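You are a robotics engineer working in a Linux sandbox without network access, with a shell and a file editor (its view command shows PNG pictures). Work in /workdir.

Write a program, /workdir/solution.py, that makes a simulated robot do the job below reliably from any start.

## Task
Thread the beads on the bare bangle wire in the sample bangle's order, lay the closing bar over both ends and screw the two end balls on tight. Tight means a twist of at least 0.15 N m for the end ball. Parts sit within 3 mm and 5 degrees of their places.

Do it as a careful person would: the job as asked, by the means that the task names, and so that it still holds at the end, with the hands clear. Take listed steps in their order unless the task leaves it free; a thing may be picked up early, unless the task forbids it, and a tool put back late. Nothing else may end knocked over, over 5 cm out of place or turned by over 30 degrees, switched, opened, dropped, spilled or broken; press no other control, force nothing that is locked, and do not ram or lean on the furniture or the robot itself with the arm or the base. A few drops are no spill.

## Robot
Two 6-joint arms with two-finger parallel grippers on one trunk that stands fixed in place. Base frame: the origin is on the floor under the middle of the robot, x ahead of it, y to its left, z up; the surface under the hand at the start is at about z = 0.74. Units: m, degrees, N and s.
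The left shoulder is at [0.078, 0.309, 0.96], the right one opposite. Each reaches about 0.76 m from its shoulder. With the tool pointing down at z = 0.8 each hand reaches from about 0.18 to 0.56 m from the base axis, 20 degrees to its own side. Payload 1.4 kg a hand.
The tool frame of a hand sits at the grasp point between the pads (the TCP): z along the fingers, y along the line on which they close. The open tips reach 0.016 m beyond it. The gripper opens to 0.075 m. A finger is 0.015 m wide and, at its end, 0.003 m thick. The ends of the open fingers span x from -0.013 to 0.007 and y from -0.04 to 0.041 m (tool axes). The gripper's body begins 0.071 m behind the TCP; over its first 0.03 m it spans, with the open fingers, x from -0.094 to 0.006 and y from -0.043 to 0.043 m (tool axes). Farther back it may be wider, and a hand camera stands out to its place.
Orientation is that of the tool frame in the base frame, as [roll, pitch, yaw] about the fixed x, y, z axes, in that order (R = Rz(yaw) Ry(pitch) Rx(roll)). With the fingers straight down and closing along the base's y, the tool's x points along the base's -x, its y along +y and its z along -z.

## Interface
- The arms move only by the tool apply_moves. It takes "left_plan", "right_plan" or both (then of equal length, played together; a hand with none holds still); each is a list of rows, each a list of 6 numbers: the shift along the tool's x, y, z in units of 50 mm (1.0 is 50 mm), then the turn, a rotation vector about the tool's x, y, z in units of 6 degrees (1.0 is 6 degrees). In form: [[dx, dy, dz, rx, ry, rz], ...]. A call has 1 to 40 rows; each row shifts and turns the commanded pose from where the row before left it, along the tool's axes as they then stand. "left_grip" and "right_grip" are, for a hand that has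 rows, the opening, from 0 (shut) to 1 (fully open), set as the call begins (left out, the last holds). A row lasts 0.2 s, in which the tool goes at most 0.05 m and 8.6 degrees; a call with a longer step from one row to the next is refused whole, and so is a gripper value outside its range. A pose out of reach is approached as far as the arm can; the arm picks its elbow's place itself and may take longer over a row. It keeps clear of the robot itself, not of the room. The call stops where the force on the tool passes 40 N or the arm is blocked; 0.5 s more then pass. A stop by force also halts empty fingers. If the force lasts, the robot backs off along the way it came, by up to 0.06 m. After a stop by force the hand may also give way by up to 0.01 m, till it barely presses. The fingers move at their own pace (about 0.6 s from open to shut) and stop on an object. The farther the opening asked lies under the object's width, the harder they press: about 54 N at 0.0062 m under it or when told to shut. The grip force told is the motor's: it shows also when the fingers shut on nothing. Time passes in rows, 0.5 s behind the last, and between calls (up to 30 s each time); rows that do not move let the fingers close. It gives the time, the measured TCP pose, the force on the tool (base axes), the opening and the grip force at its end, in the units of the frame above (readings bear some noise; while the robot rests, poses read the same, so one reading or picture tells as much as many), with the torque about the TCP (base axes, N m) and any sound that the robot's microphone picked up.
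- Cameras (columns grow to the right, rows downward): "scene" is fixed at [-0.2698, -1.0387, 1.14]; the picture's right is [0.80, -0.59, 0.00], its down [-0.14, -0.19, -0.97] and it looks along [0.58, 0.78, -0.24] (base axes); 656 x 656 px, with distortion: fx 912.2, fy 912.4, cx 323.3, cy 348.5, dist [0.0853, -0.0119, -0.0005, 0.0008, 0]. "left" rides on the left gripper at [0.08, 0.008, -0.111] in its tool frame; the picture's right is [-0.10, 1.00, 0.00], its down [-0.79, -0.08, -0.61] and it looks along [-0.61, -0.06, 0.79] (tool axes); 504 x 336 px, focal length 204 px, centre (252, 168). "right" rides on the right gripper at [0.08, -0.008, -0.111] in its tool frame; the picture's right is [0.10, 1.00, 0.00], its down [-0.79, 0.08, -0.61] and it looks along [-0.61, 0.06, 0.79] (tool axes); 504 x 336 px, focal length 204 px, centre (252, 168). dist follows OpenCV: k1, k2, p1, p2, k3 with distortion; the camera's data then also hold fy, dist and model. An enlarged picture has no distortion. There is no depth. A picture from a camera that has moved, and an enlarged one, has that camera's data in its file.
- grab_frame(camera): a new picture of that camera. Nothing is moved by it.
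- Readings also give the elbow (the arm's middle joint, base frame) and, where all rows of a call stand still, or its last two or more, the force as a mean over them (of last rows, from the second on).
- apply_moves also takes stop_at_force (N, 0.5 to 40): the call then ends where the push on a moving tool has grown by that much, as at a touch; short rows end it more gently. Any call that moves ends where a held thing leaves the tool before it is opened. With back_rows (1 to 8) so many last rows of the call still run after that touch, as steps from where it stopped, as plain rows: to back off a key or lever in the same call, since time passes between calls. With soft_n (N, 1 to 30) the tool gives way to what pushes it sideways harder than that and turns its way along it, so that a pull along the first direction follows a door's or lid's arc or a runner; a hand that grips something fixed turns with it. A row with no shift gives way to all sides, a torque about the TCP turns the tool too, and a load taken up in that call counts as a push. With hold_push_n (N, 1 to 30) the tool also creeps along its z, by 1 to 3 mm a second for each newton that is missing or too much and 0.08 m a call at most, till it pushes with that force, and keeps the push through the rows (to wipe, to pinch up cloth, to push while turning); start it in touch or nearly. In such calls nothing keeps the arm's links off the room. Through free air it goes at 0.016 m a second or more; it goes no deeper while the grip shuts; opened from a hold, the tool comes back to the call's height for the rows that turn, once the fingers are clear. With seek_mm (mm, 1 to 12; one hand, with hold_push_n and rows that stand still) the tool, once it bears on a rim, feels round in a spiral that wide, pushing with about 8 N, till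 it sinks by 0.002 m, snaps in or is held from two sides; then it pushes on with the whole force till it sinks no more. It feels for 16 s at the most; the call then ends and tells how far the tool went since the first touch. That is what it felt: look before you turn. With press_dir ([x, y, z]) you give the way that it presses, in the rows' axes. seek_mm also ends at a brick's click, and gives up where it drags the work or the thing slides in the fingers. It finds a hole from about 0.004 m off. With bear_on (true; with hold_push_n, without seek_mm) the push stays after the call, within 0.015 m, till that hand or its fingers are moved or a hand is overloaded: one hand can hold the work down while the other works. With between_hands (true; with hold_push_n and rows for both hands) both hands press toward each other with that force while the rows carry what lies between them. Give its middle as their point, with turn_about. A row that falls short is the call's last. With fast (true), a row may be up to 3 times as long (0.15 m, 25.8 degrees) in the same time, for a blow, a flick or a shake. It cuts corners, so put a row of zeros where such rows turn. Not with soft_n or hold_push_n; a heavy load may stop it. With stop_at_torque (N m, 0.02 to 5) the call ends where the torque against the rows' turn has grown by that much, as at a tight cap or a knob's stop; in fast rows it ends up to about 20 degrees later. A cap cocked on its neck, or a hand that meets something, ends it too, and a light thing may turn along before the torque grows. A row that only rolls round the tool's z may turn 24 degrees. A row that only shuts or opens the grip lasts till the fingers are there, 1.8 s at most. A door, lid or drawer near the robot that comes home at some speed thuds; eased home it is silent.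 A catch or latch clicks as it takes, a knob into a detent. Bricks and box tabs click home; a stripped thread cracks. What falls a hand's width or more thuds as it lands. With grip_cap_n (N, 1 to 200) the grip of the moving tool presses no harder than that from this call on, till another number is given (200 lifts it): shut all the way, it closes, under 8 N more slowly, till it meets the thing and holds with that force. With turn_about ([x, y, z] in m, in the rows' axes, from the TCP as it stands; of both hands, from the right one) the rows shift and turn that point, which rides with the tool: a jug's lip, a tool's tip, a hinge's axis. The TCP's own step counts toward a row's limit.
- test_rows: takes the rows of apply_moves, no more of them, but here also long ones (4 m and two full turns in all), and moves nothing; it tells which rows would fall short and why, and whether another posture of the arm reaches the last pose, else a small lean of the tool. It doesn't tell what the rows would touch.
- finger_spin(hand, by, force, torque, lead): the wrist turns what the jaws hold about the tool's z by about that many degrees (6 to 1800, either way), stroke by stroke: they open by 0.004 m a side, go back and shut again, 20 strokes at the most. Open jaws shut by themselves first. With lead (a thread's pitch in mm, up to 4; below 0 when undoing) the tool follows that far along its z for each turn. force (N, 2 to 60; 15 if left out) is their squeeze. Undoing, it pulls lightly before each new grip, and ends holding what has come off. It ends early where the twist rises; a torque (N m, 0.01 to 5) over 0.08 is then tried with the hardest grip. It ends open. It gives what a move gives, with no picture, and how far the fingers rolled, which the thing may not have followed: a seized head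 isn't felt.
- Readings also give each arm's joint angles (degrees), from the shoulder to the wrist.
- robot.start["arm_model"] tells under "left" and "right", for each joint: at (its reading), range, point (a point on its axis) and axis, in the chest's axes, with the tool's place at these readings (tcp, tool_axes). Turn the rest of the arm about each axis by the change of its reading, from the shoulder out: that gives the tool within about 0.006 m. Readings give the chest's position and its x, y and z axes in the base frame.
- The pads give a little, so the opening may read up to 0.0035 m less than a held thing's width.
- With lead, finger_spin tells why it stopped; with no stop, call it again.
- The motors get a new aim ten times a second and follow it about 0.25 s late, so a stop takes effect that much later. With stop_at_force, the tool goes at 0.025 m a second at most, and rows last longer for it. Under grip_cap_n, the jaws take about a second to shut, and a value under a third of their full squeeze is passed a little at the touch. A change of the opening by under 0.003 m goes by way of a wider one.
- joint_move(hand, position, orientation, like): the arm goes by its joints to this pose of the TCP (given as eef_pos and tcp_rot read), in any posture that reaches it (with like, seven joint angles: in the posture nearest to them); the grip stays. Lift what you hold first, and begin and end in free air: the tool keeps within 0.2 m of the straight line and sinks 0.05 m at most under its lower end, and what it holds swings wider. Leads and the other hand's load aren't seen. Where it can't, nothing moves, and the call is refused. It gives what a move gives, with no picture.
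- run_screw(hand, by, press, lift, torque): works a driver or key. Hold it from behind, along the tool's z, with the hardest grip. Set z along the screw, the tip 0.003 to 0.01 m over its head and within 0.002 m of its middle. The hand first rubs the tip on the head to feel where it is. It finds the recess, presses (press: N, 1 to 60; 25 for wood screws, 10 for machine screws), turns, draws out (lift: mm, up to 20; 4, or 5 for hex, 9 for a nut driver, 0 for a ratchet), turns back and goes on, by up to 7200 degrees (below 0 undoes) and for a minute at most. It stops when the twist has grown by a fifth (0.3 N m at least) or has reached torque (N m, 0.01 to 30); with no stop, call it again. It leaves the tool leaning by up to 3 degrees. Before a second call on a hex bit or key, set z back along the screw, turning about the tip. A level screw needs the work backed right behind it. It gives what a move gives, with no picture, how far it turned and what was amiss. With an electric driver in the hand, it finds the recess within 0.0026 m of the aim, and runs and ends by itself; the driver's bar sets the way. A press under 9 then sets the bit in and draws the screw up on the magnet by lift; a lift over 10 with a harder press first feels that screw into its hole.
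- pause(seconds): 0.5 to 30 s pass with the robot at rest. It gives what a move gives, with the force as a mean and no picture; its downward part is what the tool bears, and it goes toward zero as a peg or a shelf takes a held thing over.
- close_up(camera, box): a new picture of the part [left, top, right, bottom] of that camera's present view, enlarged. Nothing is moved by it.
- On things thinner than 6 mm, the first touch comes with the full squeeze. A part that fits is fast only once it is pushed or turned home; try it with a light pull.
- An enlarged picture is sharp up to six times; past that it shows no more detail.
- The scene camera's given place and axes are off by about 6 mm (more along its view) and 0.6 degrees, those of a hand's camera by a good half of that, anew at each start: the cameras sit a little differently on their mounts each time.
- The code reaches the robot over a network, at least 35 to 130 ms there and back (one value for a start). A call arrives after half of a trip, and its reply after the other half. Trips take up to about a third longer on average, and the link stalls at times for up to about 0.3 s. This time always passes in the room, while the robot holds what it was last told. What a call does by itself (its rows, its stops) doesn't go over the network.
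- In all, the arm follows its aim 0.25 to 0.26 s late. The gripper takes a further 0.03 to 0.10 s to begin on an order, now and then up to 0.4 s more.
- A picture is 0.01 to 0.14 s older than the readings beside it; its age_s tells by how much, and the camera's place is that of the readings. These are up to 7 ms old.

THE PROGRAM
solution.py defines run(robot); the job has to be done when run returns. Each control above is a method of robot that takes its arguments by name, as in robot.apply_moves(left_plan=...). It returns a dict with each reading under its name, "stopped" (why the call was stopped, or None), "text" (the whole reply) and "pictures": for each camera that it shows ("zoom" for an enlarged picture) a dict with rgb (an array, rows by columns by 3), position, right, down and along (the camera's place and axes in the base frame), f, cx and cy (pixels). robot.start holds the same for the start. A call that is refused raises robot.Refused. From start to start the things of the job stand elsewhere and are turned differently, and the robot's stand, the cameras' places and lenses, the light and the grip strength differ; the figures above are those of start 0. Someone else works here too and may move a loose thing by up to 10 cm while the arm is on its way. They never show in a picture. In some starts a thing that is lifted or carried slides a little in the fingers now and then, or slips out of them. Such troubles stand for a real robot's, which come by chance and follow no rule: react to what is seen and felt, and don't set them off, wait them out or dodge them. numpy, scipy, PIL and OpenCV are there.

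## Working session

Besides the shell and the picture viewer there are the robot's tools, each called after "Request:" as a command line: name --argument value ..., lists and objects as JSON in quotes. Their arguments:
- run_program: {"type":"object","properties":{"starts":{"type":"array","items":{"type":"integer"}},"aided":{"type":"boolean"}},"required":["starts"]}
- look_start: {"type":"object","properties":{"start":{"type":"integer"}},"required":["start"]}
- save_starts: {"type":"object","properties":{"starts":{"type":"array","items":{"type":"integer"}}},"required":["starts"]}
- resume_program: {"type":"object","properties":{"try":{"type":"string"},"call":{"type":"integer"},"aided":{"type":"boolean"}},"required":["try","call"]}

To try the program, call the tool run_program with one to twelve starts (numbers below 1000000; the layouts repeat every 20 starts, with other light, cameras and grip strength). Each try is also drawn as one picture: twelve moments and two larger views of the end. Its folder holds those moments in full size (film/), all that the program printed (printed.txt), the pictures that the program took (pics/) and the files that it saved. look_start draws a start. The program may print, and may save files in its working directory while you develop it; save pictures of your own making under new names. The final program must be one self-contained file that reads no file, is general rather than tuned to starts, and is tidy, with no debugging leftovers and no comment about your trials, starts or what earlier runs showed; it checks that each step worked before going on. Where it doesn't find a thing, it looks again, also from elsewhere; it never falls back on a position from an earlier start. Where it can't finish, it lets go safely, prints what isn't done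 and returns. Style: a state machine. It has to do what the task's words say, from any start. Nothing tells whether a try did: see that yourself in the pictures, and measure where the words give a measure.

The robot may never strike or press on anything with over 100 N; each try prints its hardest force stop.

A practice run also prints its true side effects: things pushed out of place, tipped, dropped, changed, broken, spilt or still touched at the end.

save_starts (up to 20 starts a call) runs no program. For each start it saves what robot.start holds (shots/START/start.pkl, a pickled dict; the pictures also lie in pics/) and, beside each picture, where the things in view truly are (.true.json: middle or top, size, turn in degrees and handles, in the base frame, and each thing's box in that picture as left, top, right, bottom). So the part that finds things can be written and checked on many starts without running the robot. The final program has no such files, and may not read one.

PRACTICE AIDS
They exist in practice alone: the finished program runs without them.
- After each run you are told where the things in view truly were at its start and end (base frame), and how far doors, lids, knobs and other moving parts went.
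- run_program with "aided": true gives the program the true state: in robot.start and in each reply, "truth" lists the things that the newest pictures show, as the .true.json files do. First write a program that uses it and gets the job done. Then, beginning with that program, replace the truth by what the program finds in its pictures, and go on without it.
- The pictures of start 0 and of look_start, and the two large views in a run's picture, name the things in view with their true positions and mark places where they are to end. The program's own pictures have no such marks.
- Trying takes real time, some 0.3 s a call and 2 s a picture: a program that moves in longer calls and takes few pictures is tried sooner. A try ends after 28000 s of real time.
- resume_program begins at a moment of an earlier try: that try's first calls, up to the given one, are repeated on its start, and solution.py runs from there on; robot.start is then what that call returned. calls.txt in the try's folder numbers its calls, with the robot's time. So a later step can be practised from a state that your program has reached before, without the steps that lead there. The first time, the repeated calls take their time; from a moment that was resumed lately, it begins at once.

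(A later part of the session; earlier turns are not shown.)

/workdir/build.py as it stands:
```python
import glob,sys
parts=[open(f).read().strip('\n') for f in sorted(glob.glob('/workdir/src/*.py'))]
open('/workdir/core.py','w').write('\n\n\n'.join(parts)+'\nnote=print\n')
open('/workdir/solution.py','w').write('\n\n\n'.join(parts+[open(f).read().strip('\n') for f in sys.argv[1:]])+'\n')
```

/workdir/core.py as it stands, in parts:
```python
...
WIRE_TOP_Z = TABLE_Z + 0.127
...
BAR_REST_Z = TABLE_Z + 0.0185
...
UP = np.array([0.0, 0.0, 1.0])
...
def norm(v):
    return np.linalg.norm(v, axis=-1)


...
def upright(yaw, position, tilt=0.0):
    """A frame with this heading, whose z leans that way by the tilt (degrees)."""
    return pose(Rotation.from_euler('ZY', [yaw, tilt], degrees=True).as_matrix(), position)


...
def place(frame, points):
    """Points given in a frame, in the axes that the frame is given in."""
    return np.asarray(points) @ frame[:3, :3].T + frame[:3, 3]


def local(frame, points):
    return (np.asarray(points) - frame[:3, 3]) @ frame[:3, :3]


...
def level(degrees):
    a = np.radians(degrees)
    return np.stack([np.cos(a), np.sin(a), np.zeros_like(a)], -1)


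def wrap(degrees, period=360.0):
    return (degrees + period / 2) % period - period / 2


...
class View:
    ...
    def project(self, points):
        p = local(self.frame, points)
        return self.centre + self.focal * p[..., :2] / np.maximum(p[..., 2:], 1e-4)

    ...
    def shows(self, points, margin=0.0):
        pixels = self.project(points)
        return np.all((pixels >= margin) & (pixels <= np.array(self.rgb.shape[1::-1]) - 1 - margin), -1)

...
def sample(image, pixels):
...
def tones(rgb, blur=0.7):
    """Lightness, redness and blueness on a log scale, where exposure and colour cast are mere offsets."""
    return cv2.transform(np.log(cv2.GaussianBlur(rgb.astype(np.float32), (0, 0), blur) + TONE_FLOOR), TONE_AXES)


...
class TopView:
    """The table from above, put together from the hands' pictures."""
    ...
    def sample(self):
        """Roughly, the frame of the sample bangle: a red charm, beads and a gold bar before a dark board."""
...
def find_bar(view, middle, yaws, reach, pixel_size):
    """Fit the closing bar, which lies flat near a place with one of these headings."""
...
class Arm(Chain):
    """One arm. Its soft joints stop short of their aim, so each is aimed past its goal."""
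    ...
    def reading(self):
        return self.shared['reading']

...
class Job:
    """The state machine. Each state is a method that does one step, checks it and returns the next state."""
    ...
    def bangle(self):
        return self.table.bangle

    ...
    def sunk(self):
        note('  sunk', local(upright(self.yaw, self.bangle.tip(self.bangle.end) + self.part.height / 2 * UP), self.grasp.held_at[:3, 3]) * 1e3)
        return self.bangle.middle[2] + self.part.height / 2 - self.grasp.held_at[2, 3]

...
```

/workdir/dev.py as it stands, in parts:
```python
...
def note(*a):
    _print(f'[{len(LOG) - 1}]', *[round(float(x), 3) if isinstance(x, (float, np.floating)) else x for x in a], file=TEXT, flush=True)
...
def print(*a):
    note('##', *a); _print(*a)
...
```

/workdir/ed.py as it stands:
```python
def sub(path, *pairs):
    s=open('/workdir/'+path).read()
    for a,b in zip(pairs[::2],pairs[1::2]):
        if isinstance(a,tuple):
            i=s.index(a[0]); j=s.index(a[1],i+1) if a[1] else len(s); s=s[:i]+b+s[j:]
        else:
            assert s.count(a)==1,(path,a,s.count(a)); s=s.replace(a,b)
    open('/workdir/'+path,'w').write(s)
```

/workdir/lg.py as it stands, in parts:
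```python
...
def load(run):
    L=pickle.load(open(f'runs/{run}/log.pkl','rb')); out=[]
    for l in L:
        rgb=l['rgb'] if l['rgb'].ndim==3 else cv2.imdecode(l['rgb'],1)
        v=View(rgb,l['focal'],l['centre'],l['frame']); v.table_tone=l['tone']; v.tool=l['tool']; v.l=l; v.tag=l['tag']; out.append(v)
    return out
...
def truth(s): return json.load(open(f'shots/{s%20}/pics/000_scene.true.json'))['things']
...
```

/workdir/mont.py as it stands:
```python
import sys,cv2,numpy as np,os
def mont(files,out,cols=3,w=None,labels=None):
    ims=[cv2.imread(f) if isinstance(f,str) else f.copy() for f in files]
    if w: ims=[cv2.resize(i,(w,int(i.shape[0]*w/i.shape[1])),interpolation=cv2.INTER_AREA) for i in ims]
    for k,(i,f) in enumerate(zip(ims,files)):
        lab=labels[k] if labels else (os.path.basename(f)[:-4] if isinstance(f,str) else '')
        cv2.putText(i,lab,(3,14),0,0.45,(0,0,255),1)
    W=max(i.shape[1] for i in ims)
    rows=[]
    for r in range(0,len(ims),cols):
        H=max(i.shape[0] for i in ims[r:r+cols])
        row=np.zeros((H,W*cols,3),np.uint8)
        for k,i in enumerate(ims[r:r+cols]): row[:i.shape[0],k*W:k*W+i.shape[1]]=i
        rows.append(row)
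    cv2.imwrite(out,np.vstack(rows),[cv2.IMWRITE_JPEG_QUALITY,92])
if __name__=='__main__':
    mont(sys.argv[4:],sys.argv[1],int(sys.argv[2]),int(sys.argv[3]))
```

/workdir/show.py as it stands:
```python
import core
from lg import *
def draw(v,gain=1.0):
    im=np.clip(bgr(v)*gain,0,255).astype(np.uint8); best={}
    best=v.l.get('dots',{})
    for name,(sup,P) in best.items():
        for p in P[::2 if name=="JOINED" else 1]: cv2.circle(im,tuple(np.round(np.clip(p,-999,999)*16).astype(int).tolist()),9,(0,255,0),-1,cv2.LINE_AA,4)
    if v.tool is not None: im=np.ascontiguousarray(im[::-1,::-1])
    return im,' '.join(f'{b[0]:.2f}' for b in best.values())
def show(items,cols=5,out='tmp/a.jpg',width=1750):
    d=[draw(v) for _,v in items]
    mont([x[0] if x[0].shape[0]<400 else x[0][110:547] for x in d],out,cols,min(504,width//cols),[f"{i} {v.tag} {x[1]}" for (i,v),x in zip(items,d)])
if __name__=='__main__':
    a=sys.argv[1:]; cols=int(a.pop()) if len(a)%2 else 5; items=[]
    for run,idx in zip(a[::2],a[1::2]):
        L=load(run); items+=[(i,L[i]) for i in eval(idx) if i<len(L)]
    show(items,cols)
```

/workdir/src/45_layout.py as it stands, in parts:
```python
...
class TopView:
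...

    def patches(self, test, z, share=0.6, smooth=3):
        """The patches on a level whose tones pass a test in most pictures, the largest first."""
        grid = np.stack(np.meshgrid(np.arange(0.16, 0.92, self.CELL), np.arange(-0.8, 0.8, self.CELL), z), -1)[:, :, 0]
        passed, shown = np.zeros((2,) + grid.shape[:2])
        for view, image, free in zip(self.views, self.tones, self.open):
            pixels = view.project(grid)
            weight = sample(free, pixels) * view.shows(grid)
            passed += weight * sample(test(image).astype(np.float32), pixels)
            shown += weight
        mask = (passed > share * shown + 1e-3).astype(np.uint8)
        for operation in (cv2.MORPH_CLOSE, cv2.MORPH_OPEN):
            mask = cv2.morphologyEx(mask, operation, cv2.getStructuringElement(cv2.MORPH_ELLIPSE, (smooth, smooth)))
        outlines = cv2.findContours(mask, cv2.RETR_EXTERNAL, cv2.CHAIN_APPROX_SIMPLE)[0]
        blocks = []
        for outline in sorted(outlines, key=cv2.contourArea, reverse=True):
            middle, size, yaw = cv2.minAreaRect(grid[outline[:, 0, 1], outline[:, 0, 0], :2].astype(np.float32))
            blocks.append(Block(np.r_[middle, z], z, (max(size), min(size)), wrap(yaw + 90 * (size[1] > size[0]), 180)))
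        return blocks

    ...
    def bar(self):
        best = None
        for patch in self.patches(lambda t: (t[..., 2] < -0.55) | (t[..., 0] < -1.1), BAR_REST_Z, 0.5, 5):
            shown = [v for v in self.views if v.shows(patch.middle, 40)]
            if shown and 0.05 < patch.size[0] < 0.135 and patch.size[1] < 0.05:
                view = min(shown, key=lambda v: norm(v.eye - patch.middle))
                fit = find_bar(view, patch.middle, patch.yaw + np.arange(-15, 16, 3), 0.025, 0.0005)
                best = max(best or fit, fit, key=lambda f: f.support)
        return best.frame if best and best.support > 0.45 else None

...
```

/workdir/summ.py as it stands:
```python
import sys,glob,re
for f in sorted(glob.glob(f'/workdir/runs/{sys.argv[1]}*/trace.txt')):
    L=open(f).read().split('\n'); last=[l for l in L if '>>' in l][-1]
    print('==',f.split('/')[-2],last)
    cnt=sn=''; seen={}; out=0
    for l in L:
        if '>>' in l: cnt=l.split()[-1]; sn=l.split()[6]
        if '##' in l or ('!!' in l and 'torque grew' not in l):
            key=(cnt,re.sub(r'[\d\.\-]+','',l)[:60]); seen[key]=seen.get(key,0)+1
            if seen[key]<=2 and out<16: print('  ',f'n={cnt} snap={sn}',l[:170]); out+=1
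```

View /workdir/tmp/a.jpg

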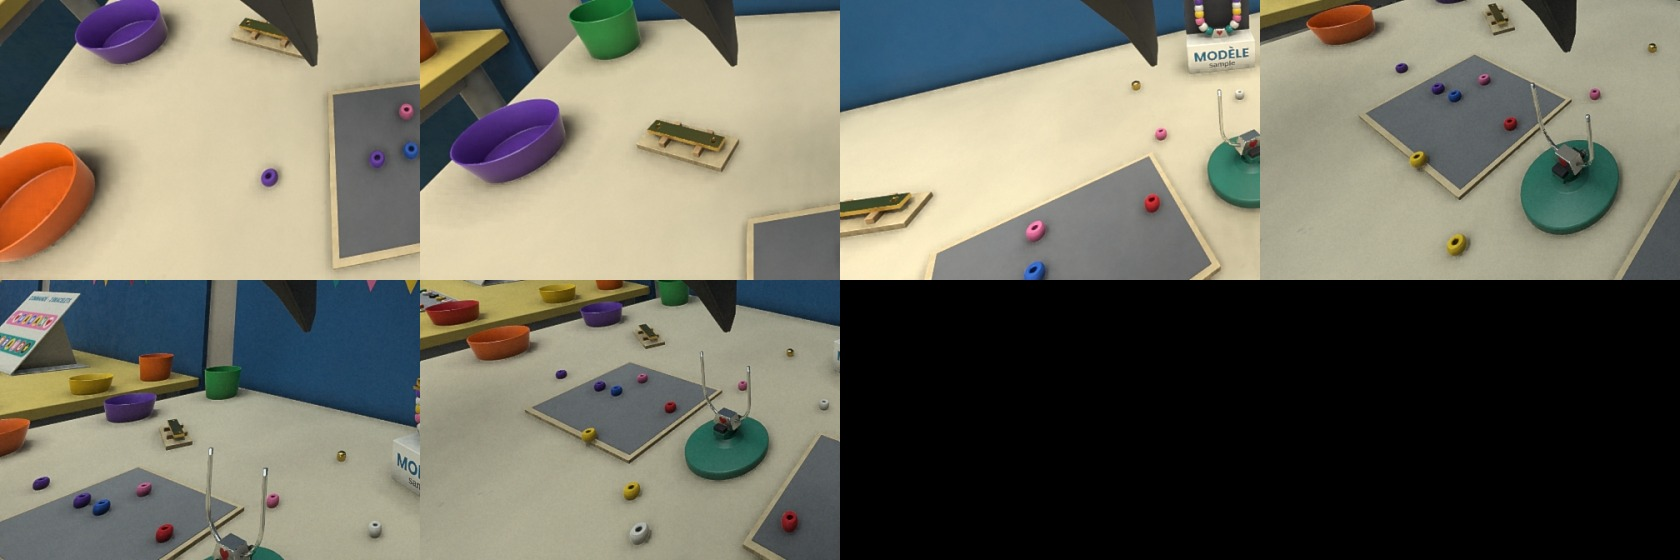

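```bash
cd /workdir && cat > an42.py <<'E'
from lg import *
for f in sorted(glob.glob('tmp/sv_*.pkl')):
    V=pickle.load(open(f,'rb')); s=int(f.split('start')[1][:-4]); top=TopView(V,.075)
    b=[x for x in truth(s) if x['name']=='closing bar'][0]; c=np.array(b['centre'])
    sh=sorted([i for i,v in enumerate(V) if v.shows(c,40)],key=lambda i:norm(V[i].eye-c))[:3]; o=[]
    for i in sh:
        fit=find_bar(V[i],c,b['yaw']+np.arange(-6,7,3),.015,.0005)
        P=place(fit.frame,[[x,0,.0025] for x in np.linspace(-.03,.03,9)])
        o+=[round(norm(V[i].eye-c),2),round(fit.support,2),np.median(sample(top.tones[i],V[i].project(P)),0)]
    print(s,*o)
E
python3 an42.py
```

```text
1 0.36 0.68 [-0.75  0.29 -1.33] 0.62 0.61 [-0.79  0.28 -1.20] 0.66 0.55 [-0.70  0.19 -0.81]
11 0.4 0.62 [-0.69  0.31 -1.36] 0.76 0.7 [-0.77  0.15 -0.66] 0.79 0.63 [-0.79  0.08 -0.61]
15 0.36 0.71 [-0.69  0.27 -1.26] 0.61 0.53 [-0.75  0.27 -1.21] 0.65 0.48 [-0.71  0.12 -0.73]
16 0.4 0.78 [-0.81  0.30 -1.28] 0.77 0.46 [-0.88  0.09 -0.56] 0.8 0.47 [-0.85  0.05 -0.54]
17 0.34 0.68 [-0.75  0.24 -1.17] 0.39 0.5 [-0.88  0.16 -1.01] 0.47 0.57 [-1.02 -0.20 -0.61]
2 0.36 0.68 [-0.67  0.29 -1.30] 0.68 0.54 [-0.70  0.18 -0.67] 0.71 0.47 [-0.82  0.13 -0.72]
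3 0.35 0.62 [-0.61  0.30 -1.32] 0.72 0.59 [-0.69  0.24 -0.80] 0.75 0.3 [-0.34  0.13 -0.22]
6 0.34 0.79 [-0.46  0.26 -1.29] 0.64 0.56 [-0.63  0.28 -1.14] 0.68 0.61 [-0.71  0.37 -1.03]
7 0.41 0.53 [-0.60  0.32 -1.33] 0.63 0.71 [-0.52  0.23 -1.06] 0.69 0.74 [-0.66  0.36 -1.12]
8 0.33 0.96 [-0.19  0.23 -1.26] 0.62 0.73 [-0.71  0.30 -1.24] 0.68 0.62 [-0.78  0.34 -1.10]
0 0.36 0.81 [-0.95  0.10 -0.95] 0.42 0.75 [-0.90  0.02 -0.84] 0.5 0.43 [-1.09 -0.13 -0.65]
4 0.43 0.73 [-0.72  0.27 -1.27] 0.82 0.45 [-0.74  0.13 -0.51] 0.85 0.38 [-0.92  0.16 -0.65]
5 0.33 0.67 [-0.69  0.29 -1.28] 0.38 0.54 [-0.86  0.21 -1.12] 0.63 0.65 [-0.85  0.21 -1.04]
9 0.35 0.69 [-0.65  0.28 -1.27] 0.61 0.6 [-0.64  0.28 -1.20] 0.66 0.63 [-0.83  0.08 -0.68]
0 0.36 0.8 [-0.95  0.09 -0.95] 0.42 0.78 [-0.91  0.02 -0.82] 0.5 0.43 [-1.06 -0.16 -0.63]
1 0.36 0.64 [-0.75  0.30 -1.32] 0.62 0.68 [-0.73  0.29 -1.21] 0.66 0.57 [-0.72  0.24 -0.83]
15 0.36 0.71 [-0.70  0.30 -1.30] 0.6 0.57 [-0.73  0.27 -1.18] 0.64 0.48 [-0.74  0.12 -0.71]
6 0.34 0.78 [-0.47  0.26 -1.29] 0.64 0.66 [-0.66  0.27 -1.16] 0.68 0.6 [-0.82  0.36 -1.06]
0 0.36 0.85 [-0.94  0.10 -0.97] 0.42 0.78 [-0.91  0.02 -0.82] 0.5 0.48 [-1.05 -0.13 -0.62]
1 0.36 0.64 [-0.74  0.30 -1.32] 0.62 0.67 [-0.73  0.30 -1.20] 0.66 0.57 [-0.71  0.21 -0.80]
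6 0.34 0.82 [-0.47  0.25 -1.29] 0.64 0.64 [-0.67  0.26 -1.14] 0.68 0.63 [-0.81  0.36 -1.02]
7 0.41 0.53 [-0.63  0.31 -1.32] 0.63 0.69 [-0.55  0.22 -1.07] 0.69 0.68 [-0.71  0.36 -1.13]
9 0.35 0.68 [-0.66  0.28 -1.28] 0.61 0.61 [-0.64  0.28 -1.19] 0.66 0.62 [-0.83  0.08 -0.70]
100 0.36 0.71 [-0.86  0.09 -0.89] 0.42 0.66 [-0.90  0.03 -0.89] 0.5 0.34 [-0.99 -0.04 -0.80]
103 0.37 0.61 [-0.64  0.30 -1.35] 0.72 0.54 [-0.72  0.22 -0.83] 0.75 0.29 [-0.34  0.11 -0.24]
111 0.4 0.66 [-0.81  0.29 -1.35] 0.77 0.69 [-0.82  0.14 -0.58] 0.8 0.58 [-0.91  0.09 -0.59]
114 0.41 0.77 [-1.05 -0.18 -0.63] 0.78 0.52 [-1.04 -0.25 -0.03] 0.82 0.47 [-1.05 -0.14 -0.25]
```

```bash
cd /workdir && python3 - <<'E'
from ed import sub
sub('src/45_layout.py',
"    def patches(self, test, z, share=0.6, smooth=3):\n        \"\"\"The patches on a level whose tones pass a test in most pictures, the largest first.\"\"\"",
"    def patches(self, test, z, share=0.6, smooth=3, nearness=0):\n        \"\"\"The patches on a level whose tones pass a test in most pictures, the largest first.\n\n        The greater the nearness, the more the near pictures count.\n        \"\"\"",
"weight = sample(free, pixels) * view.shows(grid)\n","weight = sample(free, pixels) * view.shows(grid) / norm(grid - view.eye) ** nearness\n",
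"self.patches(lambda t: (t[..., 2] < -0.55) | (t[..., 0] < -1.1), BAR_REST_Z, 0.5, 5)","self.patches(lambda t: t[..., 0] + np.minimum(t[..., 2], 0) < -1.05, BAR_REST_Z, 0.4, 5, nearness=4)")
E
python3 build.py; cat > an42.py <<'E'
from lg import *
for f in sorted(glob.glob('tmp/sv_*.pkl')):
    V=pickle.load(open(f,'rb')); s=int(f.split('start')[1][:-4]); top=TopView(V,.075)
    b=[x for x in truth(s) if x['name']=='closing bar'][0]; c=np.array(b['centre'])
    P=top.patches(lambda t: t[..., 0] + np.minimum(t[..., 2], 0) < -1.05, BAR_REST_Z, 0.4, 5, nearness=4)
    fr=top.bar(); print(s,None if fr is None else ((fr[:3,3]-c)*1e3).round(),[(np.round(np.array(p.size)*1e3).tolist(),bool(norm(p.middle-c)<.03)) for p in P if .05<p.size[0]<.135 and p.size[1]<.05])
E
python3 an42.py | sed 's/\.0*\([],  ]\)/\1/g'
```

```text
1 [-2  3  1] [([94, 28], True)]
11 [-2  3  1] [([97, 28], True)]
15 [-1 -0  0] [([93, 24], True), ([56, 42], False), ([60, 22], False)]
16 [-5  4 -2] [([96, 27], True), ([80, 22], False), ([62, 8], False)]
17 [ 2 -3 -3] [([88, 48], False), ([92, 29], True), ([68, 21], False)]
2 [-0  4 -2] [([93, 23], True), ([86, 27], False), ([69, 21], False)]
3 [-1  8 -1] [([94, 23], True)]
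6 [-1  0 -1] [([93, 21], True)]
7 [ 2  3 -1] [([95, 26], True), ([72, 29], False), ([53, 19], False)]
8 [ 0 -2 -6] [([91, 20], True), ([72, 22], False)]
0 [-5  7 -0] [([93, 37], True)]
4 [ 1  2 -4] [([94, 28], True), ([104, 21], False), ([72, 14], False)]
5 [-1 -3 -4] [([93, 29], True), ([96, 6], False), ([76, 6], False)]
9 [-2  3 -1] [([93, 25], True)]
0 [-5  5 -1] [([92, 38], True)]
1 [-3  3 -0] [([94, 26], True), ([50, 8], False)]
15 [-1 -1 -3] [([60, 48], False), ([91, 25], True), ([90, 18], False)]
6 [-2  0 -2] [([93, 21], True), ([50, 6], False), ([52, 4], False)]
0 [-6  4 -2] [([92, 39], True), ([66, 26], False), ([60, 14], False)]
1 [-3  3 -0] [([93, 29], True), ([52, 10], False)]
6 [-2  0 -1] [([93, 22], True), ([54, 6], False), ([54, 4], False)]
7 [ 1  3 -0] [([94, 28], True), ([61, 28], False), ([55, 21], False)]
9 [-2  4 -0] [([93, 27], True)]
100 [-5  5 -1] [([92, 28], True)]
103 [-3  8 -0] [([94, 26], True), ([66, 40], False)]
111 [-3  4  1] [([96, 28], True), ([56, 4], False)]
114 [ 2 -5 -1] [([99, 30], True)]
```

```bash
cd /workdir && sed -i 's/patch.size\[1\] < 0.05:/patch.size[1] < 0.06:/' src/45_layout.py && cat > exp.py <<'E'
def _stop(job, name):
    return name == 'measure_swing' or job.troubles > 7
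STOP = _stop
def true_offset(job):
    t = job.arm.reading.get('truth')
    if not t: return None
    t = t['things'] if isinstance(t, dict) and 'things' in t else t
    if isinstance(t, dict): t = [x for v in t.values() for x in (v['things'] if isinstance(v, dict) else v)]
    w = [x for x in t if 'bare bangle' in x['name']]
    if not w: return 'nowire'
    tip = np.r_[w[0]['centre'][:2], WIRE_TOP_Z] + job.bangle.end * 0.036 * level(90 + wrap(w[0]['yaw'] - 90, 180))
    b = min((x for x in t if 'bead' in x['name'] or 'ball' in x['name'] or 'closing' in x['name']), key=lambda x: norm(x['centre'] - tip))
    return local(upright(job.yaw, tip + job.part.height / 2 * UP), b['centre']) * 1e3, b.get('tilt')
_sunk = Job.sunk
def _sunk2(self, *a):
    r = _sunk(self)
    try: note('  true', *true_offset(self))
    except Exception as e: note('  true?', repr(e), str(self.arm.reading.get('truth'))[:200])
    return r
Job.sunk = _sunk2
_settle = Arm.settle
def _settle2(self, *a, **k):
    _settle(self, *a, **k)
    f = sys._getframe(1)
    if f.f_code.co_name in ('thread', 'start_ball'):
        note('  above'); f.f_locals['self'].sunk()
Arm.settle = _settle2
E
python3 build.py dev.py exp.py
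```

```text
(no output)
```

Request:
run_program --starts '[100,111,107,117]' --aided true

```text
start 100: the program ran to its end; ended at 1119 s after 785 calls; force stops 0; side effects: wb bar is still touched; picture: runs/026_start100/film.png
truly, at the start (base frame, m): teal bead middle [0.436, -0.423, 0.746], turned 170.0 degrees; white bead middle [0.319, -0.256, 0.746], turned -151.0 degrees; pink bead middle [0.463, 0.197, 0.753], turned -137.0 degrees; yellow bead middle [0.604, -0.072, 0.746], turned -130.0 degrees; white bead middle [0.708, -0.31, 0.746], turned 76.0 degrees; purple bead middle [0.375, 0.134, 0.746], turned 119.0 degrees; teal bead middle [0.554, -0.345, 0.753], turned 118.0 degrees; white bead middle [0.403, -0.029, 0.746], turned 104.0 degrees; pink bead middle [0.337, 0.032, 0.746], turned -112.0 degrees; yellow bead middle [0.42, 0.022, 0.746], turned 65.0 degrees; white bead middle [0.619, -0.274, 0.746], turned -125.0 degrees; purple bead middle [0.485, 0.316, 0.746], turned 163.0 degrees; closing bar middle [0.607, 0.388, 0.758], turned -56.0 degrees; end ball middle [0.397, -0.084, 0.747], turned -155.0 degrees; end ball middle [0.35, -0.089, 0.747], turned -29.0 degrees; red bead middle [0.451, -0.171, 0.753], turned -90.0 degrees
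truly, at the end (base frame, m): teal bead middle [0.497, -0.069, 0.789], turned 169.0 degrees; white bead middle [0.499, -0.013, 0.836], turned -175.0 degrees; pink bead middle [0.499, -0.014, 0.811], turned -108.0 degrees; yellow bead middle [0.497, -0.085, 0.824], turned -178.0 degrees; white bead middle [0.497, -0.078, 0.799], turned 51.0 degrees; purple bead middle [0.496, -0.085, 0.848], turned 124.0 degrees; teal bead middle [0.498, -0.029, 0.789], turned 155.0 degrees; white bead middle [0.499, -0.02, 0.799], turned 77.0 degrees; pink bead middle [0.497, -0.083, 0.811], turned 176.0 degrees; yellow bead middle [0.499, -0.013, 0.824], turned 40.0 degrees; white bead middle [0.496, -0.085, 0.836], turned -144.0 degrees; purple bead middle [0.499, -0.013, 0.848], turned -177.0 degrees; closing bar middle [0.498, -0.045, 0.87], turned -91.0 degrees; end ball middle [0.397, -0.084, 0.747], turned -155.0 degrees; end ball middle [0.35, -0.089, 0.747], turned -29.0 degrees; bare bangle wire middle [0.498, -0.049, 0.821], turned -92.0 degrees
pick: the white bead is not where it was
inspect: the white bead is not where it was
thread: the pink bead does not go on the wire
lift: the pink bead is not in the fingers as it was
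thread: the pink bead does not go on the wire
thread: the closing bar does not go on the wire
thread: the closing bar does not go on the wire
line_up: the ends of the wire are not where they were
thread: the closing bar does not go on the wire
thread: the closing bar does not go on the wire
thread: the closing bar does not go on the wire
thread: the closing bar does not go on the wire
thread: the closing bar does not go on the wire

start 111: the program ran to its end; ended at 1173 s after 889 calls; force stops 0; side effects: none; picture: runs/026_start111/film.png
truly, at the start (base frame, m): teal bead middle [0.66, 0.061, 0.746], turned 101.0 degrees; white bead middle [0.58, -0.337, 0.746], turned -9.0 degrees; pink bead middle [0.282, 0.326, 0.746], turned 151.0 degrees; yellow bead middle [0.434, -0.237, 0.753], turned -101.0 degrees; white bead middle [0.349, -0.018, 0.746], turned -166.0 degrees; purple bead middle [0.38, 0.297, 0.746], turned 44.0 degrees; teal bead middle [0.582, 0.086, 0.746], turned 39.0 degrees; white bead middle [0.541, 0.19, 0.753], turned -87.0 degrees; pink bead middle [0.647, 0.458, 0.746], turned -77.0 degrees; yellow bead middle [0.433, 0.212, 0.748], turned -98.0 degrees; white bead middle [0.363, -0.16, 0.746], turned -166.0 degrees; purple bead middle [0.386, 0.044, 0.746], turned 62.0 degrees; closing bar middle [0.536, 0.476, 0.758], turned -84.0 degrees; end ball middle [0.591, 0.229, 0.754], turned 131.0 degrees; end ball middle [0.613, -0.033, 0.747], turned -138.0 degrees; red bead middle [0.448, -0.069, 0.753], turned -84.0 degrees
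truly, at the end (base frame, m): teal bead middle [0.498, 0.03, 0.789], turned 116.0 degrees; white bead middle [0.498, 0.021, 0.799], turned -17.0 degrees; pink bead middle [0.498, 0.015, 0.811], turned 64.0 degrees; yellow bead middle [0.498, 0.014, 0.824], turned -127.0 degrees; white bead middle [0.498, 0.086, 0.836], turned 170.0 degrees; purple bead middle [0.498, 0.086, 0.848], turned 67.0 degrees; teal bead middle [0.498, 0.07, 0.789], turned 88.0 degrees; white bead middle [0.498, 0.079, 0.799], turned -33.0 degrees; pink bead middle [0.498, 0.085, 0.811], turned -69.0 degrees; yellow bead middle [0.498, 0.086, 0.824], turned 153.0 degrees; white bead middle [0.498, 0.014, 0.836], turned 150.0 degrees; purple bead middle [0.498, 0.014, 0.848], turned -7.0 degrees; closing bar middle [0.498, 0.051, 0.857], turned 90.0 degrees; end ball middle [0.591, 0.229, 0.754], turned 131.0 degrees; end ball middle [0.613, -0.033, 0.747], turned -138.0 degrees; bare bangle wire middle [0.498, 0.05, 0.821], turned -90.0 degrees
lift: the teal bead is not in the fingers as it was
lift: the teal bead is not in the fingers as it was
lift: the teal bead is not in the fingers as it was
lift: the teal bead is not in the fingers as it was
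check: the closing bar is not on the bangle
find_wire: the wire is not in sight
find_wire: the wire is not in sight
survey: the stand is not in sight
find_wire: the wire is not in sight
find_wire: the wire is not in sight
find_wire: the wire is not in sight
find_wire: the wire is not in sight

start 107: the program ran to its end; ended at 1690 s after 1260 calls; force stops 0; side effects: wb bar is still touched; picture: runs/026_start107/film.png
truly, at the start (base frame, m): teal bead middle [0.308, -0.237, 0.746], turned -103.0 degrees; white bead middle [0.576, -0.255, 0.753], turned -122.0 degrees; pink bead middle [0.415, -0.024, 0.746], turned 133.0 degrees; yellow bead middle [0.69, -0.328, 0.746], turned 57.0 degrees; white bead middle [0.682, 0.015, 0.746], turned 50.0 degrees; purple bead middle [0.352, 0.317, 0.746], turned 39.0 degrees; teal bead middle [0.368, -0.297, 0.746], turned -44.0 degrees; white bead middle [0.714, 0.062, 0.746], turned 110.0 degrees; pink bead middle [0.346, 0.002, 0.746], turned 38.0 degrees; yellow bead middle [0.408, 0.223, 0.746], turned 150.0 degrees; white bead middle [0.496, -0.344, 0.753], turned -109.0 degrees; purple bead middle [0.581, 0.09, 0.753], turned 112.0 degrees; closing bar middle [0.417, 0.389, 0.758], turned -104.0 degrees; end ball middle [0.506, 0.019, 0.748], turned 8.0 degrees; end ball middle [0.592, -0.11, 0.747], turned 78.0 degrees; red bead middle [0.451, -0.171, 0.753], turned -90.0 degrees
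truly, at the end (base frame, m): teal bead middle [0.498, -0.07, 0.789], turned 177.0 degrees; white bead middle [0.498, -0.086, 0.836], turned -148.0 degrees; pink bead middle [0.498, -0.085, 0.811], turned 69.0 degrees; yellow bead middle [0.498, -0.086, 0.824], turned 35.0 degrees; white bead middle [0.498, -0.014, 0.836], turned 30.0 degrees; purple bead middle [0.498, -0.014, 0.848], turned 56.0 degrees; teal bead middle [0.498, -0.03, 0.789], turned -13.0 degrees; white bead middle [0.498, -0.021, 0.799], turned 157.0 degrees; pink bead middle [0.498, -0.015, 0.811], turned 10.0 degrees; yellow bead middle [0.498, -0.014, 0.824], turned -176.0 degrees; white bead middle [0.499, -0.08, 0.799], turned -134.0 degrees; purple bead middle [0.499, -0.086, 0.848], turned 107.0 degrees; closing bar middle [0.498, -0.046, 0.87], turned 90.0 degrees; end ball middle [0.506, 0.019, 0.748], turned 8.0 degrees; end ball middle [0.592, -0.11, 0.747], turned 78.0 degrees; bare bangle wire middle [0.498, -0.05, 0.821], turned -90.0 degrees
read_sample: the sample cannot be read
read_sample: the sample cannot be read
read_sample: the sample cannot be read
survey: the stand is not in sight
read_sample: the sample cannot be read
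read_sample: the sample cannot be read
read_sample: the sample cannot be read
choose: no teal bead is in sight
thread: the white bead does not go on the wire
thread: the white bead does not go on the wire
thread: the white bead does not go on the wire
thread: the closing bar does not go on the wire
thread: the closing bar does not go on the wire
thread: the closing bar does not go on the wire
thread: the closing bar does not go on the wire
thread: the closing bar does not go on the wire
thread: the closing bar does not go on the wire
thread: the closing bar does not go on the wire
thread: the closing bar does not go on the wire

start 117: the program ran to its end; ended at 1328 s after 973 calls; force stops 0; side effects: none; picture: runs/026_start117/film.png
truly, at the start (base frame, m): teal bead middle [0.558, -0.238, 0.753], turned -120.0 degrees; white bead middle [0.492, -0.4, 0.746], turned 99.0 degrees; pink bead middle [0.67, 0.069, 0.746], turned -15.0 degrees; yellow bead middle [0.38, -0.147, 0.746], turned -175.0 degrees; white bead middle [0.391, -0.013, 0.746], turned 152.0 degrees; purple bead middle [0.429, -0.104, 0.746], turned -5.0 degrees; teal bead middle [0.348, -0.32, 0.746], turned -29.0 degrees; white bead middle [0.69, 0.205, 0.746], turned 106.0 degrees; pink bead middle [0.574, 0.271, 0.748], turned 179.0 degrees; yellow bead middle [0.388, 0.256, 0.746], turned -137.0 degrees; white bead middle [0.463, -0.113, 0.746], turned -68.0 degrees; purple bead middle [0.629, 0.157, 0.753], turned 25.0 degrees; closing bar middle [0.605, 0.35, 0.758], turned -93.0 degrees; end ball middle [0.434, 0.114, 0.747], turned 44.0 degrees; end ball middle [0.689, -0.193, 0.747], turned 90.0 degrees; blue bead middle [0.551, 0.177, 0.753], turned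 -90.0 degrees
truly, at the end (base frame, m): teal bead middle [0.548, -0.03, 0.789], turned -122.0 degrees; white bead middle [0.548, -0.079, 0.799], turned 92.0 degrees; pink bead middle [0.548, -0.085, 0.811], turned -16.0 degrees; yellow bead middle [0.548, -0.086, 0.824], turned 139.0 degrees; white bead middle [0.548, -0.014, 0.836], turned -156.0 degrees; purple bead middle [0.548, -0.086, 0.848], turned -56.0 degrees; teal bead middle [0.548, -0.07, 0.789], turned -36.0 degrees; white bead middle [0.548, -0.021, 0.799], turned 122.0 degrees; pink bead middle [0.548, -0.015, 0.811], turned 50.0 degrees; yellow bead middle [0.548, -0.014, 0.824], turned -118.0 degrees; white bead middle [0.549, -0.086, 0.836], turned -112.0 degrees; purple bead middle [0.548, -0.014, 0.848], turned 52.0 degrees; closing bar middle [0.548, -0.051, 0.857], turned 90.0 degrees; end ball middle [0.434, 0.114, 0.747], turned 44.0 degrees; end ball middle [0.689, -0.193, 0.747], turned 90.0 degrees; orange bead middle [0.504, -0.278, 0.753], turned -90.0 degrees
line_up: the ends of the wire are not where they were
thread: the pink bead does not go on the wire
thread: the pink bead does not go on the wire
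thread: the yellow bead does not go on the wire
thread: the white bead does not go on the wire
thread: the closing bar does not go on the wire
check: the closing bar is not on the bangle
find_wire: the wire is not in sight
find_wire: the wire is not in sight
survey: the stand is not in sight
find_wire: the wire is not in sight
find_wire: the wire is not in sight
survey: the stand is not in sight
```

```bash
cd /workdir; python3 summ.py 026; cat > sunk.py <<'E'
import re,glob,sys
num=lambda s:[round(float(x),1) for x in re.findall(r'-?\d+\.?\d*',s)]
for f in sorted(glob.glob(f'runs/{sys.argv[1]}*/trace.txt')):
    L=open(f).read().split('\n'); print(f); cur=None; side=fars=kind=''
    for l in L:
        if ' pick left' in l or ' pick right' in l: side=l.split()[2][0]+str(round(180-num(l.split('[')[2])[1]))
        if '] inspect ' in l: kind=l.split()[2][:3]
        if '>>' in l:
            if cur: print('  ',cur[:int(sys.argv[2]) if len(sys.argv)>2 else 200])
            cur=None
            if '>> thread' in l or '>> start_ball' in l: cur=f"{l.split()[0]} n={l.split()[-1]} {side} {kind}:"; first=True
        elif cur and 'sunk' in l: est=num(l.split('sunk')[1]); pend=True
        elif cur and ' true ' in l and '[' in l[6:]:
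            t=num(l.split('true')[1])
            if first: cur+=' err(%.1f,%.1f,%.1f) tilt %g'%(t[0]-est[0],t[1]-est[1],t[2]-est[2],t[3]); first=False; last=None
            s=' %s%.0f,%.0f,%.0f'%('^' if est[2]>.8 else '',*t[:3])
            if s!=last: cur+=s
            last=s
E
python3 sunk.py 026 150
```

```text
== 026_start100 [173] >> recover call 785 snap 175 t=1119 real=1043 12
   n=2 snap=24 [47] ## pick: the white bead is not where it was
   n=2 snap=27 [49] ## inspect: the white bead is not where it was
   n=4 snap=53 [72] ## thread: the pink bead does not go on the wire
   n=4 snap=55 [73] ## lift: the pink bead is not in the fingers as it was
   n=5 snap=68 [84] ## thread: the pink bead does not go on the wire
   n=12 snap=135 [143] ## thread: the closing bar does not go on the wire
   n=12 snap=139 [146] ## thread: the closing bar does not go on the wire
   n=12 snap=142 [148] ## line_up: the ends of the wire are not where they were
== 026_start107 [425] >> recover call 1260 snap 197 t=1690 real=1635 12
   n=0 snap=2 [32] ## read_sample: the sample cannot be read
   n=0 snap=6 [65] ## read_sample: the sample cannot be read
   n=0 snap=12 [126] ## survey: the stand is not in sight
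   n=1 snap=38 [263] ## choose: no teal bead is in sight
   n=3 snap=70 [319] ## thread: the white bead does not go on the wire
   n=3 snap=74 [322] ## thread: the white bead does not go on the wire
   n=9 snap=132 [373] ## thread: the white bead does not go on the wire
   n=12 snap=163 [400] ## thread: the closing bar does not go on the wire
   n=12 snap=167 [403] ## thread: the closing bar does not go on the wire
== 026_start111 [355] >> recover call 889 snap 158 t=1173 real=1029 12
   n=1 snap=16 [42] ## lift: the teal bead is not in the fingers as it was
   n=1 snap=18 [43] ## lift: the teal bead is not in the fingers as it was
   n=12 snap=137 [147] ## check: the closing bar is not on the bangle
   n=12 snap=140 [177] ## find_wire: the wire is not in sight
   n=12 snap=143 [207] ## find_wire: the wire is not in sight
   n=12 snap=145 [235] ## survey: the stand is not in sight
== 026_start117 [339] >> recover call 973 snap 171 t=1328 real=1148 12
   n=1 snap=17 [44] ## line_up: the ends of the wire are not where they were
   n=5 snap=64 [85] ## thread: the pink bead does not go on the wire
   n=5 snap=68 [88] ## thread: the pink bead does not go on the wire
   n=6 snap=81 [99] ## thread: the yellow bead does not go on the wire
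   n=8 snap=103 [118] ## thread: the white bead does not go on the wire
   n=12 snap=149 [158] ## thread: the closing bar does not go on the wire
   n=12 snap=154 [163] ## check: the closing bar is not on the bangle
   n=12 snap=157 [193] ## find_wire: the wire is not in sight
   n=12 snap=160 [223] ## find_wire: the wire is not in sight
   n=12 snap=162 [251] ## survey: the stand is not in sight
   n=12 snap=170 [339] ## survey: the stand is not in sight
runs/026_start100/trace.txt
   [36] n=0 r40 tea: err(0.2,-0.7,1.7) tilt 0 ^-0,-1,4 1,-0,-8
   [44] n=1 r40 tea: err(0.1,-0.4,1.3) tilt 0 ^0,0,3 -0,1,-7
   [56] n=2 r40 whi: err(0.6,2.4,-0.1) tilt 1 ^1,2,1 2,2,0 -2,2,0 1,2,-1 ^1,2,2 0,1,-9
   [64] n=3 r40 whi: err(-0.5,0.9,0.2) tilt 0 -1,1,1 -0,1,-6 0,0,-12
   [72] n=4 l40 pin: err(1.6,0.8,0.6) tilt 1 ^1,1,3 2,0,-1 3,-0,-2 ^0,0,4 2,-3,0 1,1,1 2,-2,0 ^0,1,3 2,-3,0
   [76] n=4 l40 pin: err(0.3,-1.2,1.1) tilt 2 ^-0,-1,2 0,0,-9
   [84] n=5 r40 pin: err(1.0,0.6,0.3) tilt 0 ^1,-1,2 2,1,-1 ^1,0,2 3,1,0 1,-2,1 2,-0,0 ^1,-1,2 2,-0,-1
   [87] n=5 r40 pin: err(0.4,0.8,-0.9) tilt 0 ^1,0,1 3,1,0 ^1,1,3 1,0,-10
   [95] n=6 r40 yel: err(0.3,2.6,1.5) tilt 0 ^-1,1,4 2,2,-1 ^0,1,3 2,2,-1 0,2,-1 ^-2,2,3 -1,1,-8
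   [103] n=7 r35 yel: err(-0.8,0.3,0.0) tilt 0 ^-1,1,1 -1,-0,-9
   [111] n=8 r40 whi: err(1.0,-2.3,0.3) tilt 1 ^0,-1,3 1,-0,-1 ^-0,0,1 1,-0,-1 0,-1,-1 ^2,-0,3 0,-1,-9
   [119] n=9 r40 whi: err(1.8,-0.9,0.6) tilt 180 ^2,-0,3 2,-1,-1 ^2,-0,3 2,-0,-5 2,-0,-11
   [127] n=10 l40 pur: err(0.2,-1.1,1.1) tilt 1 ^1,-2,4 1,-0,-8
   [135] n=11 l40 pur: err(-0.3,-0.9,-0.3) tilt 1 ^0,-2,4 -0,-1,-8
   [143] n=12 l35 pur: err(-4.0,1.3,3.7) tilt 1 ^-4,2,6 -4,1,0 ^-6,1,4 -4,1,0 ^-5,-0,6 -5,1,0 ^-5,2,6 -4,1,0
   [146] n=12 l35 pur: err(-3.4,-0.5,2.8) tilt 2 ^-4,-0,6 -4,-0,0 -3,1,0 ^-4,-1,6 -5,1,0 ^-6,-0,6 -4,2,0 -3,2,0 ^-6,1,4 -3,-0,0
   [157] n=12 l40 pur: err(-5.3,0.3,2.6) tilt 1 ^-5,-0,4 -4,2,0 ^-5,-0,4 -5,2,0 ^-7,-0,4 -4,2,0 ^-6,-0,2 -4,1,0
   [164] n=12 l40 pur: err(-5.1,0.0,2.2) tilt 1 ^-5,-0,4 -5,1,0 -4,1,0 -6,-0,2 -5,1,0 -7,-0,2 -4,-0,0 ^-5,-1,6 -4,-1,0 -4,-0,0
   [167] n=12 l40 pur: err(-4.6,-2.0,1.6) tilt 1 ^-5,-1,4 -4,-0,0 ^-6,-0,6 -5,-0,0 ^-5,-0,4 -5,-1,0 -4,-0,0 ^-5,-1,4 -3,-1,0
   [170] n=12 l40 pur: err(-8.5,2.2,2.8) tilt 2 ^-7,1,4 -6,2,0 -6,3,0 ^-6,2,4 -6,2,0 ^-7,2,4 -7,2,0 ^-8,1,4 -5,2,0
   [173] n=12 l40 pur: err(-4.8,-0.9,1.5) tilt 2 ^-6,-1,4 -5,1,0 ^-6,-0,4 -5,1,0 ^-6,-0,6 -5,-0,0 -4,1,0 ^-5,-1,4 -5,-0,0 -4,-0,0
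runs/026_start107/trace.txt
   [262] n=0 r40 tea: err(-0.5,0.6,0.3) tilt 0 ^-2,1,2 2,2,-1 ^2,2,3 -1,1,-7
   [299] n=1 r40 tea: err(0.1,0.4,0.2) tilt 1 ^0,0,2 0,0,-7
   [311] n=2 l50 whi: err(0.6,0.0,-0.2) tilt 1 ^0,0,1 1,-0,-7 0,1,-14
   [319] n=3 r40 whi: err(0.7,0.2,1.2) tilt 0 ^1,0,3 2,1,0 ^1,1,2 0,2,0 ^-1,2,3 1,1,-1 -2,-1,0 1,3,0
   [322] n=3 r40 whi: err(1.2,0.5,0.8) tilt 1 ^1,0,2 2,1,-1 ^1,0,3 3,1,0 ^1,-1,2 2,-0,-1 ^2,-0,3 2,-0,0 2,-0,-1
   [325] n=3 r40 whi: err(0.5,0.8,0.7) tilt 1 ^1,0,2 0,0,-8
   [333] n=4 r40 pin: err(0.2,-0.4,0.5) tilt 1 ^1,-0,3 1,-0,-8
   [341] n=5 r40 pin: err(1.3,0.0,0.6) tilt 0 ^0,-1,3 1,0,-8
   [349] n=6 l40 yel: err(1.7,-0.3,0.3) tilt 180 ^2,-1,2 0,1,-7
   [357] n=7 r40 yel: err(0.5,0.8,0.7) tilt 1 ^1,1,3 2,2,-1 -0,1,2 0,-1,-9
   [365] n=8 r53 whi: err(1.6,-1.4,0.2) tilt 2 ^2,-2,2 3,-1,0 ^2,-1,3 1,-0,-9
   [373] n=9 r40 whi: err(1.7,-0.5,0.1) tilt 1 ^1,-1,1 3,0,-1 ^1,-1,2 2,-0,-1 ^1,0,2 3,1,-1 -1,-1,0 2,-0,-1
   [376] n=9 r40 whi: err(0.4,0.2,-0.1) tilt 0 ^1,0,1 1,0,-8
   [384] n=10 l40 pur: err(1.0,0.7,-0.1) tilt 0 ^1,-0,2 1,-0,-9
   [392] n=11 l40 pur: err(1.5,0.8,1.3) tilt 0 ^2,1,4 1,0,-9
   [400] n=12 l45 pur: err(-7.0,1.2,1.8) tilt 1 ^-7,1,4 -6,3,0 ^-9,2,4 -5,1,0 ^-7,1,6 -6,2,0 ^-8,1,4 -6,2,0
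   [403] n=12 l45 pur: err(-6.7,-2.0,2.6) tilt 1 ^-7,-2,6 -4,1,0 -4,-0,0 -8,-3,2 -7,-0,0 -6,1,0 ^-8,-1,4 -7,-0,0 -6,-0,0 ^-9,-1,4 -6,-1,0 -6,-0,0
   [406] n=12 l45 pur: err(-6.2,-2.4,1.7) tilt 1 ^-6,-2,4 -5,-0,0 ^-6,-2,4 -7,-0,0 -6,1,0 ^-8,-1,4 -5,1,0 ^-7,-1,6 -5,-0,0
   [409] n=12 l45 pur: err(-7.2,0.1,1.3) tilt 1 ^-7,-0,2 -6,1,0 ^-7,-0,4 -7,2,0 ^-7,1,4 -7,2,0 ^-8,1,4 -6,2,0
   [416] n=12 l45 pur: err(-6.4,-0.6,2.9) tilt 1 ^-6,-1,4 -5,1,0 -5,2,0 ^-5,1,8 -5,-0,0 -5,1,0 ^-5,-0,6 -4,-1,0 -4,-0,0 -6,-1,4 -4,1,0
   [419] n=12 l45 pur: err(-4.9,-0.9,2.4) tilt 0 -6,-2,2 -5,1,0 -4,1,0 ^-6,1,6 -5,2,0 -7,-0,2 -5,1,0 -4,2,0 ^-6,-0,4 -3,1,0
   [422] n=12 l45 pur: err(-7.7,1.0,2.1) tilt 1 ^-7,1,4 -6,3,0 -6,4,0 ^-8,1,4 -6,2,0 -6,3,0 ^-7,1,6 -6,1,0 -4,1,0 ^-6,-0,6 -5,1,0 -4,3,0
   [425] n=12 l45 pur: err(-5.4,-1.9,2.3) tilt 0 -6,-2,2 -5,1,0 -4,1,0 ^-7,-2,4 -5,-1,0 -4,-0,0 ^-6,-1,6 -5,1,0 -5,2,0 ^-7,-1,4 -4,-0,0
runs/026_start111/trace.txt
   [36] n=0 l30 tea: err(-0.6,-0.4,0.2) tilt 1 ^-0,-1,3 -1,0,-6 -0,-1,-14
   [52] n=1 l40 tea: err(0.4,0.2,0.5) tilt 1 ^0,-0,2 0,-0,-8
   [60] n=2 l40 whi: err(0.3,0.1,1.0) tilt 1 ^0,0,3 1,-0,-9
   [68] n=3 r40 whi: err(0.7,0.0,1.0) tilt 1 ^-1,-0,2 1,0,-8
   [76] n=4 l40 pin: err(1.6,1.4,-0.1) tilt 1 ^2,-1,3 3,-2,0 ^0,1,1 0,1,-9
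   [84] n=5 l40 pin: err(0.1,0.6,-0.9) tilt 1 ^0,-0,1 -1,-0,-9
   [97] n=6 l40 yel: err(-0.8,-0.4,-1.1) tilt 1 ^-0,-1,1 0,0,-7
   [105] n=7 r40 yel: err(2.3,-0.6,-0.2) tilt 1 ^2,-0,1 2,-0,0 ^2,-0,3 3,0,0 1,0,0 2,-0,-1 ^1,-1,1 1,0,-10
   [113] n=8 r40 whi: err(0.5,0.8,1.0) tilt 0 ^0,1,4 0,1,-8
   [121] n=9 r40 whi: err(-1.2,0.9,0.4) tilt 0 ^-1,1,2 -1,-0,-5 -0,1,-9
   [129] n=10 l40 pur: err(1.3,0.8,1.5) tilt 1 ^2,-2,7 0,1,-8
   [137] n=11 r40 pur: err(0.5,0.2,1.6) tilt 1 ^-0,1,5 1,0,-8
   [145] n=12 l40 pur: err(-2.9,-0.3,2.2) tilt 1 ^-3,2,8 -3,1,0 ^-5,2,4 -3,1,0 -3,2,0 -5,-1,2 -3,1,0 -5,-1,2 -1,0,-6
runs/026_start117/trace.txt
   [37] n=0 r40 tea: err(1.3,-1.6,0.7) tilt 1 ^1,-1,3 2,-1,-1 ^2,-1,3 2,-1,-1 ^0,0,3 1,-0,-6
   [48] n=1 r35 tea: err(-1.5,-0.6,0.9) tilt 0 ^-2,2,6 0,0,-6 -1,1,-12
   [56] n=2 l40 whi: err(-0.7,-1.9,1.1) tilt 1 -1,-2,0 -1,-0,-8
   [64] n=3 r40 whi: err(0.2,0.2,-0.3) tilt 0 ^-0,1,2 0,2,-1 ^-0,1,3 -0,1,-8
   [77] n=4 r40 pin: err(0.4,-0.3,-0.3) tilt 1 ^2,-2,2 1,-0,-1 ^0,-2,2 0,0,-7 1,-0,-11
   [85] n=5 l45 pin: err(0.8,1.9,1.2) tilt 1 ^0,2,3 1,1,-1 ^1,1,2 2,1,0 ^1,1,2 3,-1,0 ^-1,2,3 6,-1,0
   [88] n=5 l45 pin: err(-0.9,-1.6,1.5) tilt 0 ^0,-1,4 2,-2,0 -3,-1,2 2,-2,1 ^-0,-2,3 2,-2,0 ^0,-1,3 2,-2,0 2,-2,-1
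   [91] n=5 l45 pin: err(0.0,-0.5,0.6) tilt 0 ^0,0,3 -1,-0,-10
   [99] n=6 l40 yel: err(1.4,1.0,0.1) tilt 1 -0,1,0 2,0,-1 ^2,2,2 5,0,0 ^3,2,2 4,1,0 ^2,1,5 1,0,-1
   [102] n=6 l40 yel: err(-0.3,-0.5,0.2) tilt 1 ^0,0,2 0,0,-9
   [110] n=7 r40 yel: err(0.4,-0.7,0.6) tilt 1 ^0,-1,3 0,0,-8
   [118] n=8 l40 whi: err(1.2,0.8,0.9) tilt 1 ^1,1,2 2,1,0 ^2,2,2 2,0,-1 -0,2,1 2,0,0 ^-0,0,3 2,0,-1
   [121] n=8 l40 whi: err(-1.2,-1.3,0.1) tilt 1 ^-1,-1,2 0,0,-7 -0,-1,-13
   [129] n=9 r40 whi: err(0.0,0.5,2.4) tilt 1 ^-0,1,4 1,1,-7
   [137] n=10 l40 pur: err(1.4,2.6,1.8) tilt 1 ^2,-0,5 1,1,-10
   [145] n=11 r40 pur: err(-1.6,1.9,0.5) tilt 1 ^-1,1,3 0,2,-1 -2,-1,0 -0,1,-8
   [158] n=12 r45 pur: err(-5.2,-1.6,1.7) tilt 1 ^-5,-1,4 -4,-2,0 ^-4,-3,6 -3,-2,0 -5,-1,2 -4,-4,0 ^-5,-2,4 -4,-4,0
   [161] n=12 r45 pur: err(-2.8,0.0,1.5) tilt 1 ^-2,-0,4 -1,-1,-2 -1,-0,-8
```

```bash
cd /workdir && python3 show.py 026_start100 "[142,143,170]" 026_start107 "[399,400,409]" 026_start111 "[145]" 026_start117 "[158]" 4; grep "^\[14[23]\]" runs/026_start100/trace.txt | head -8;  grep "^\[\(399\|400\)\]" runs/026_start107/trace.txt | head -8
```

```text
[142] ends 0.841 0.473 [ 4.01  1.91 -2.42] [ 3.28  0.86 -1.87]
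[142] fars [-3.05 -3.84] [ 0.66 -0.01 -0.28]
[142] held 0.69 [ 0.75 -0.67 14.04] [-0.06  0.24 -0.33] 0.015
[143] ends 0.828 0.715 [-0.06 -0.17  0.29] [-0.91 -0.18  0.44]
[143] fars [-0.82 -0.78] [ 0.83 -0.02  0.01]
[143] held 0.676 [ 0.80 -0.66 14.00] [ 0.30 -0.00  0.02] 0.015
[143] >> thread call 525 snap 135 t=733 real=636 12
[143]   above
[399] ends 0.742 0.887 [ 2.89  1.85 -3.47] [ 2.28  0.99 -2.96]
[399] fars [-2.60 -3.33] [ 0.56  0.00 -0.35]
[399] held 0.699 [ 0.60 -0.32 14.68] [-0.94  0.25 -0.11] 0.015
[400] ends 0.849 0.688 [-0.14  0.22 -0.58] [-0.74  0.02 -0.32]
[400] fars [-1.22 -1.38] [ 0.57  0.00 -0.14]
[400] held 0.643 [ 0.13 -0.36 15.48] [ 0.19 -0.07  0.21] 0.015
[400] >> thread call 980 snap 163 t=1306 real=1155 12
[400]   above
```

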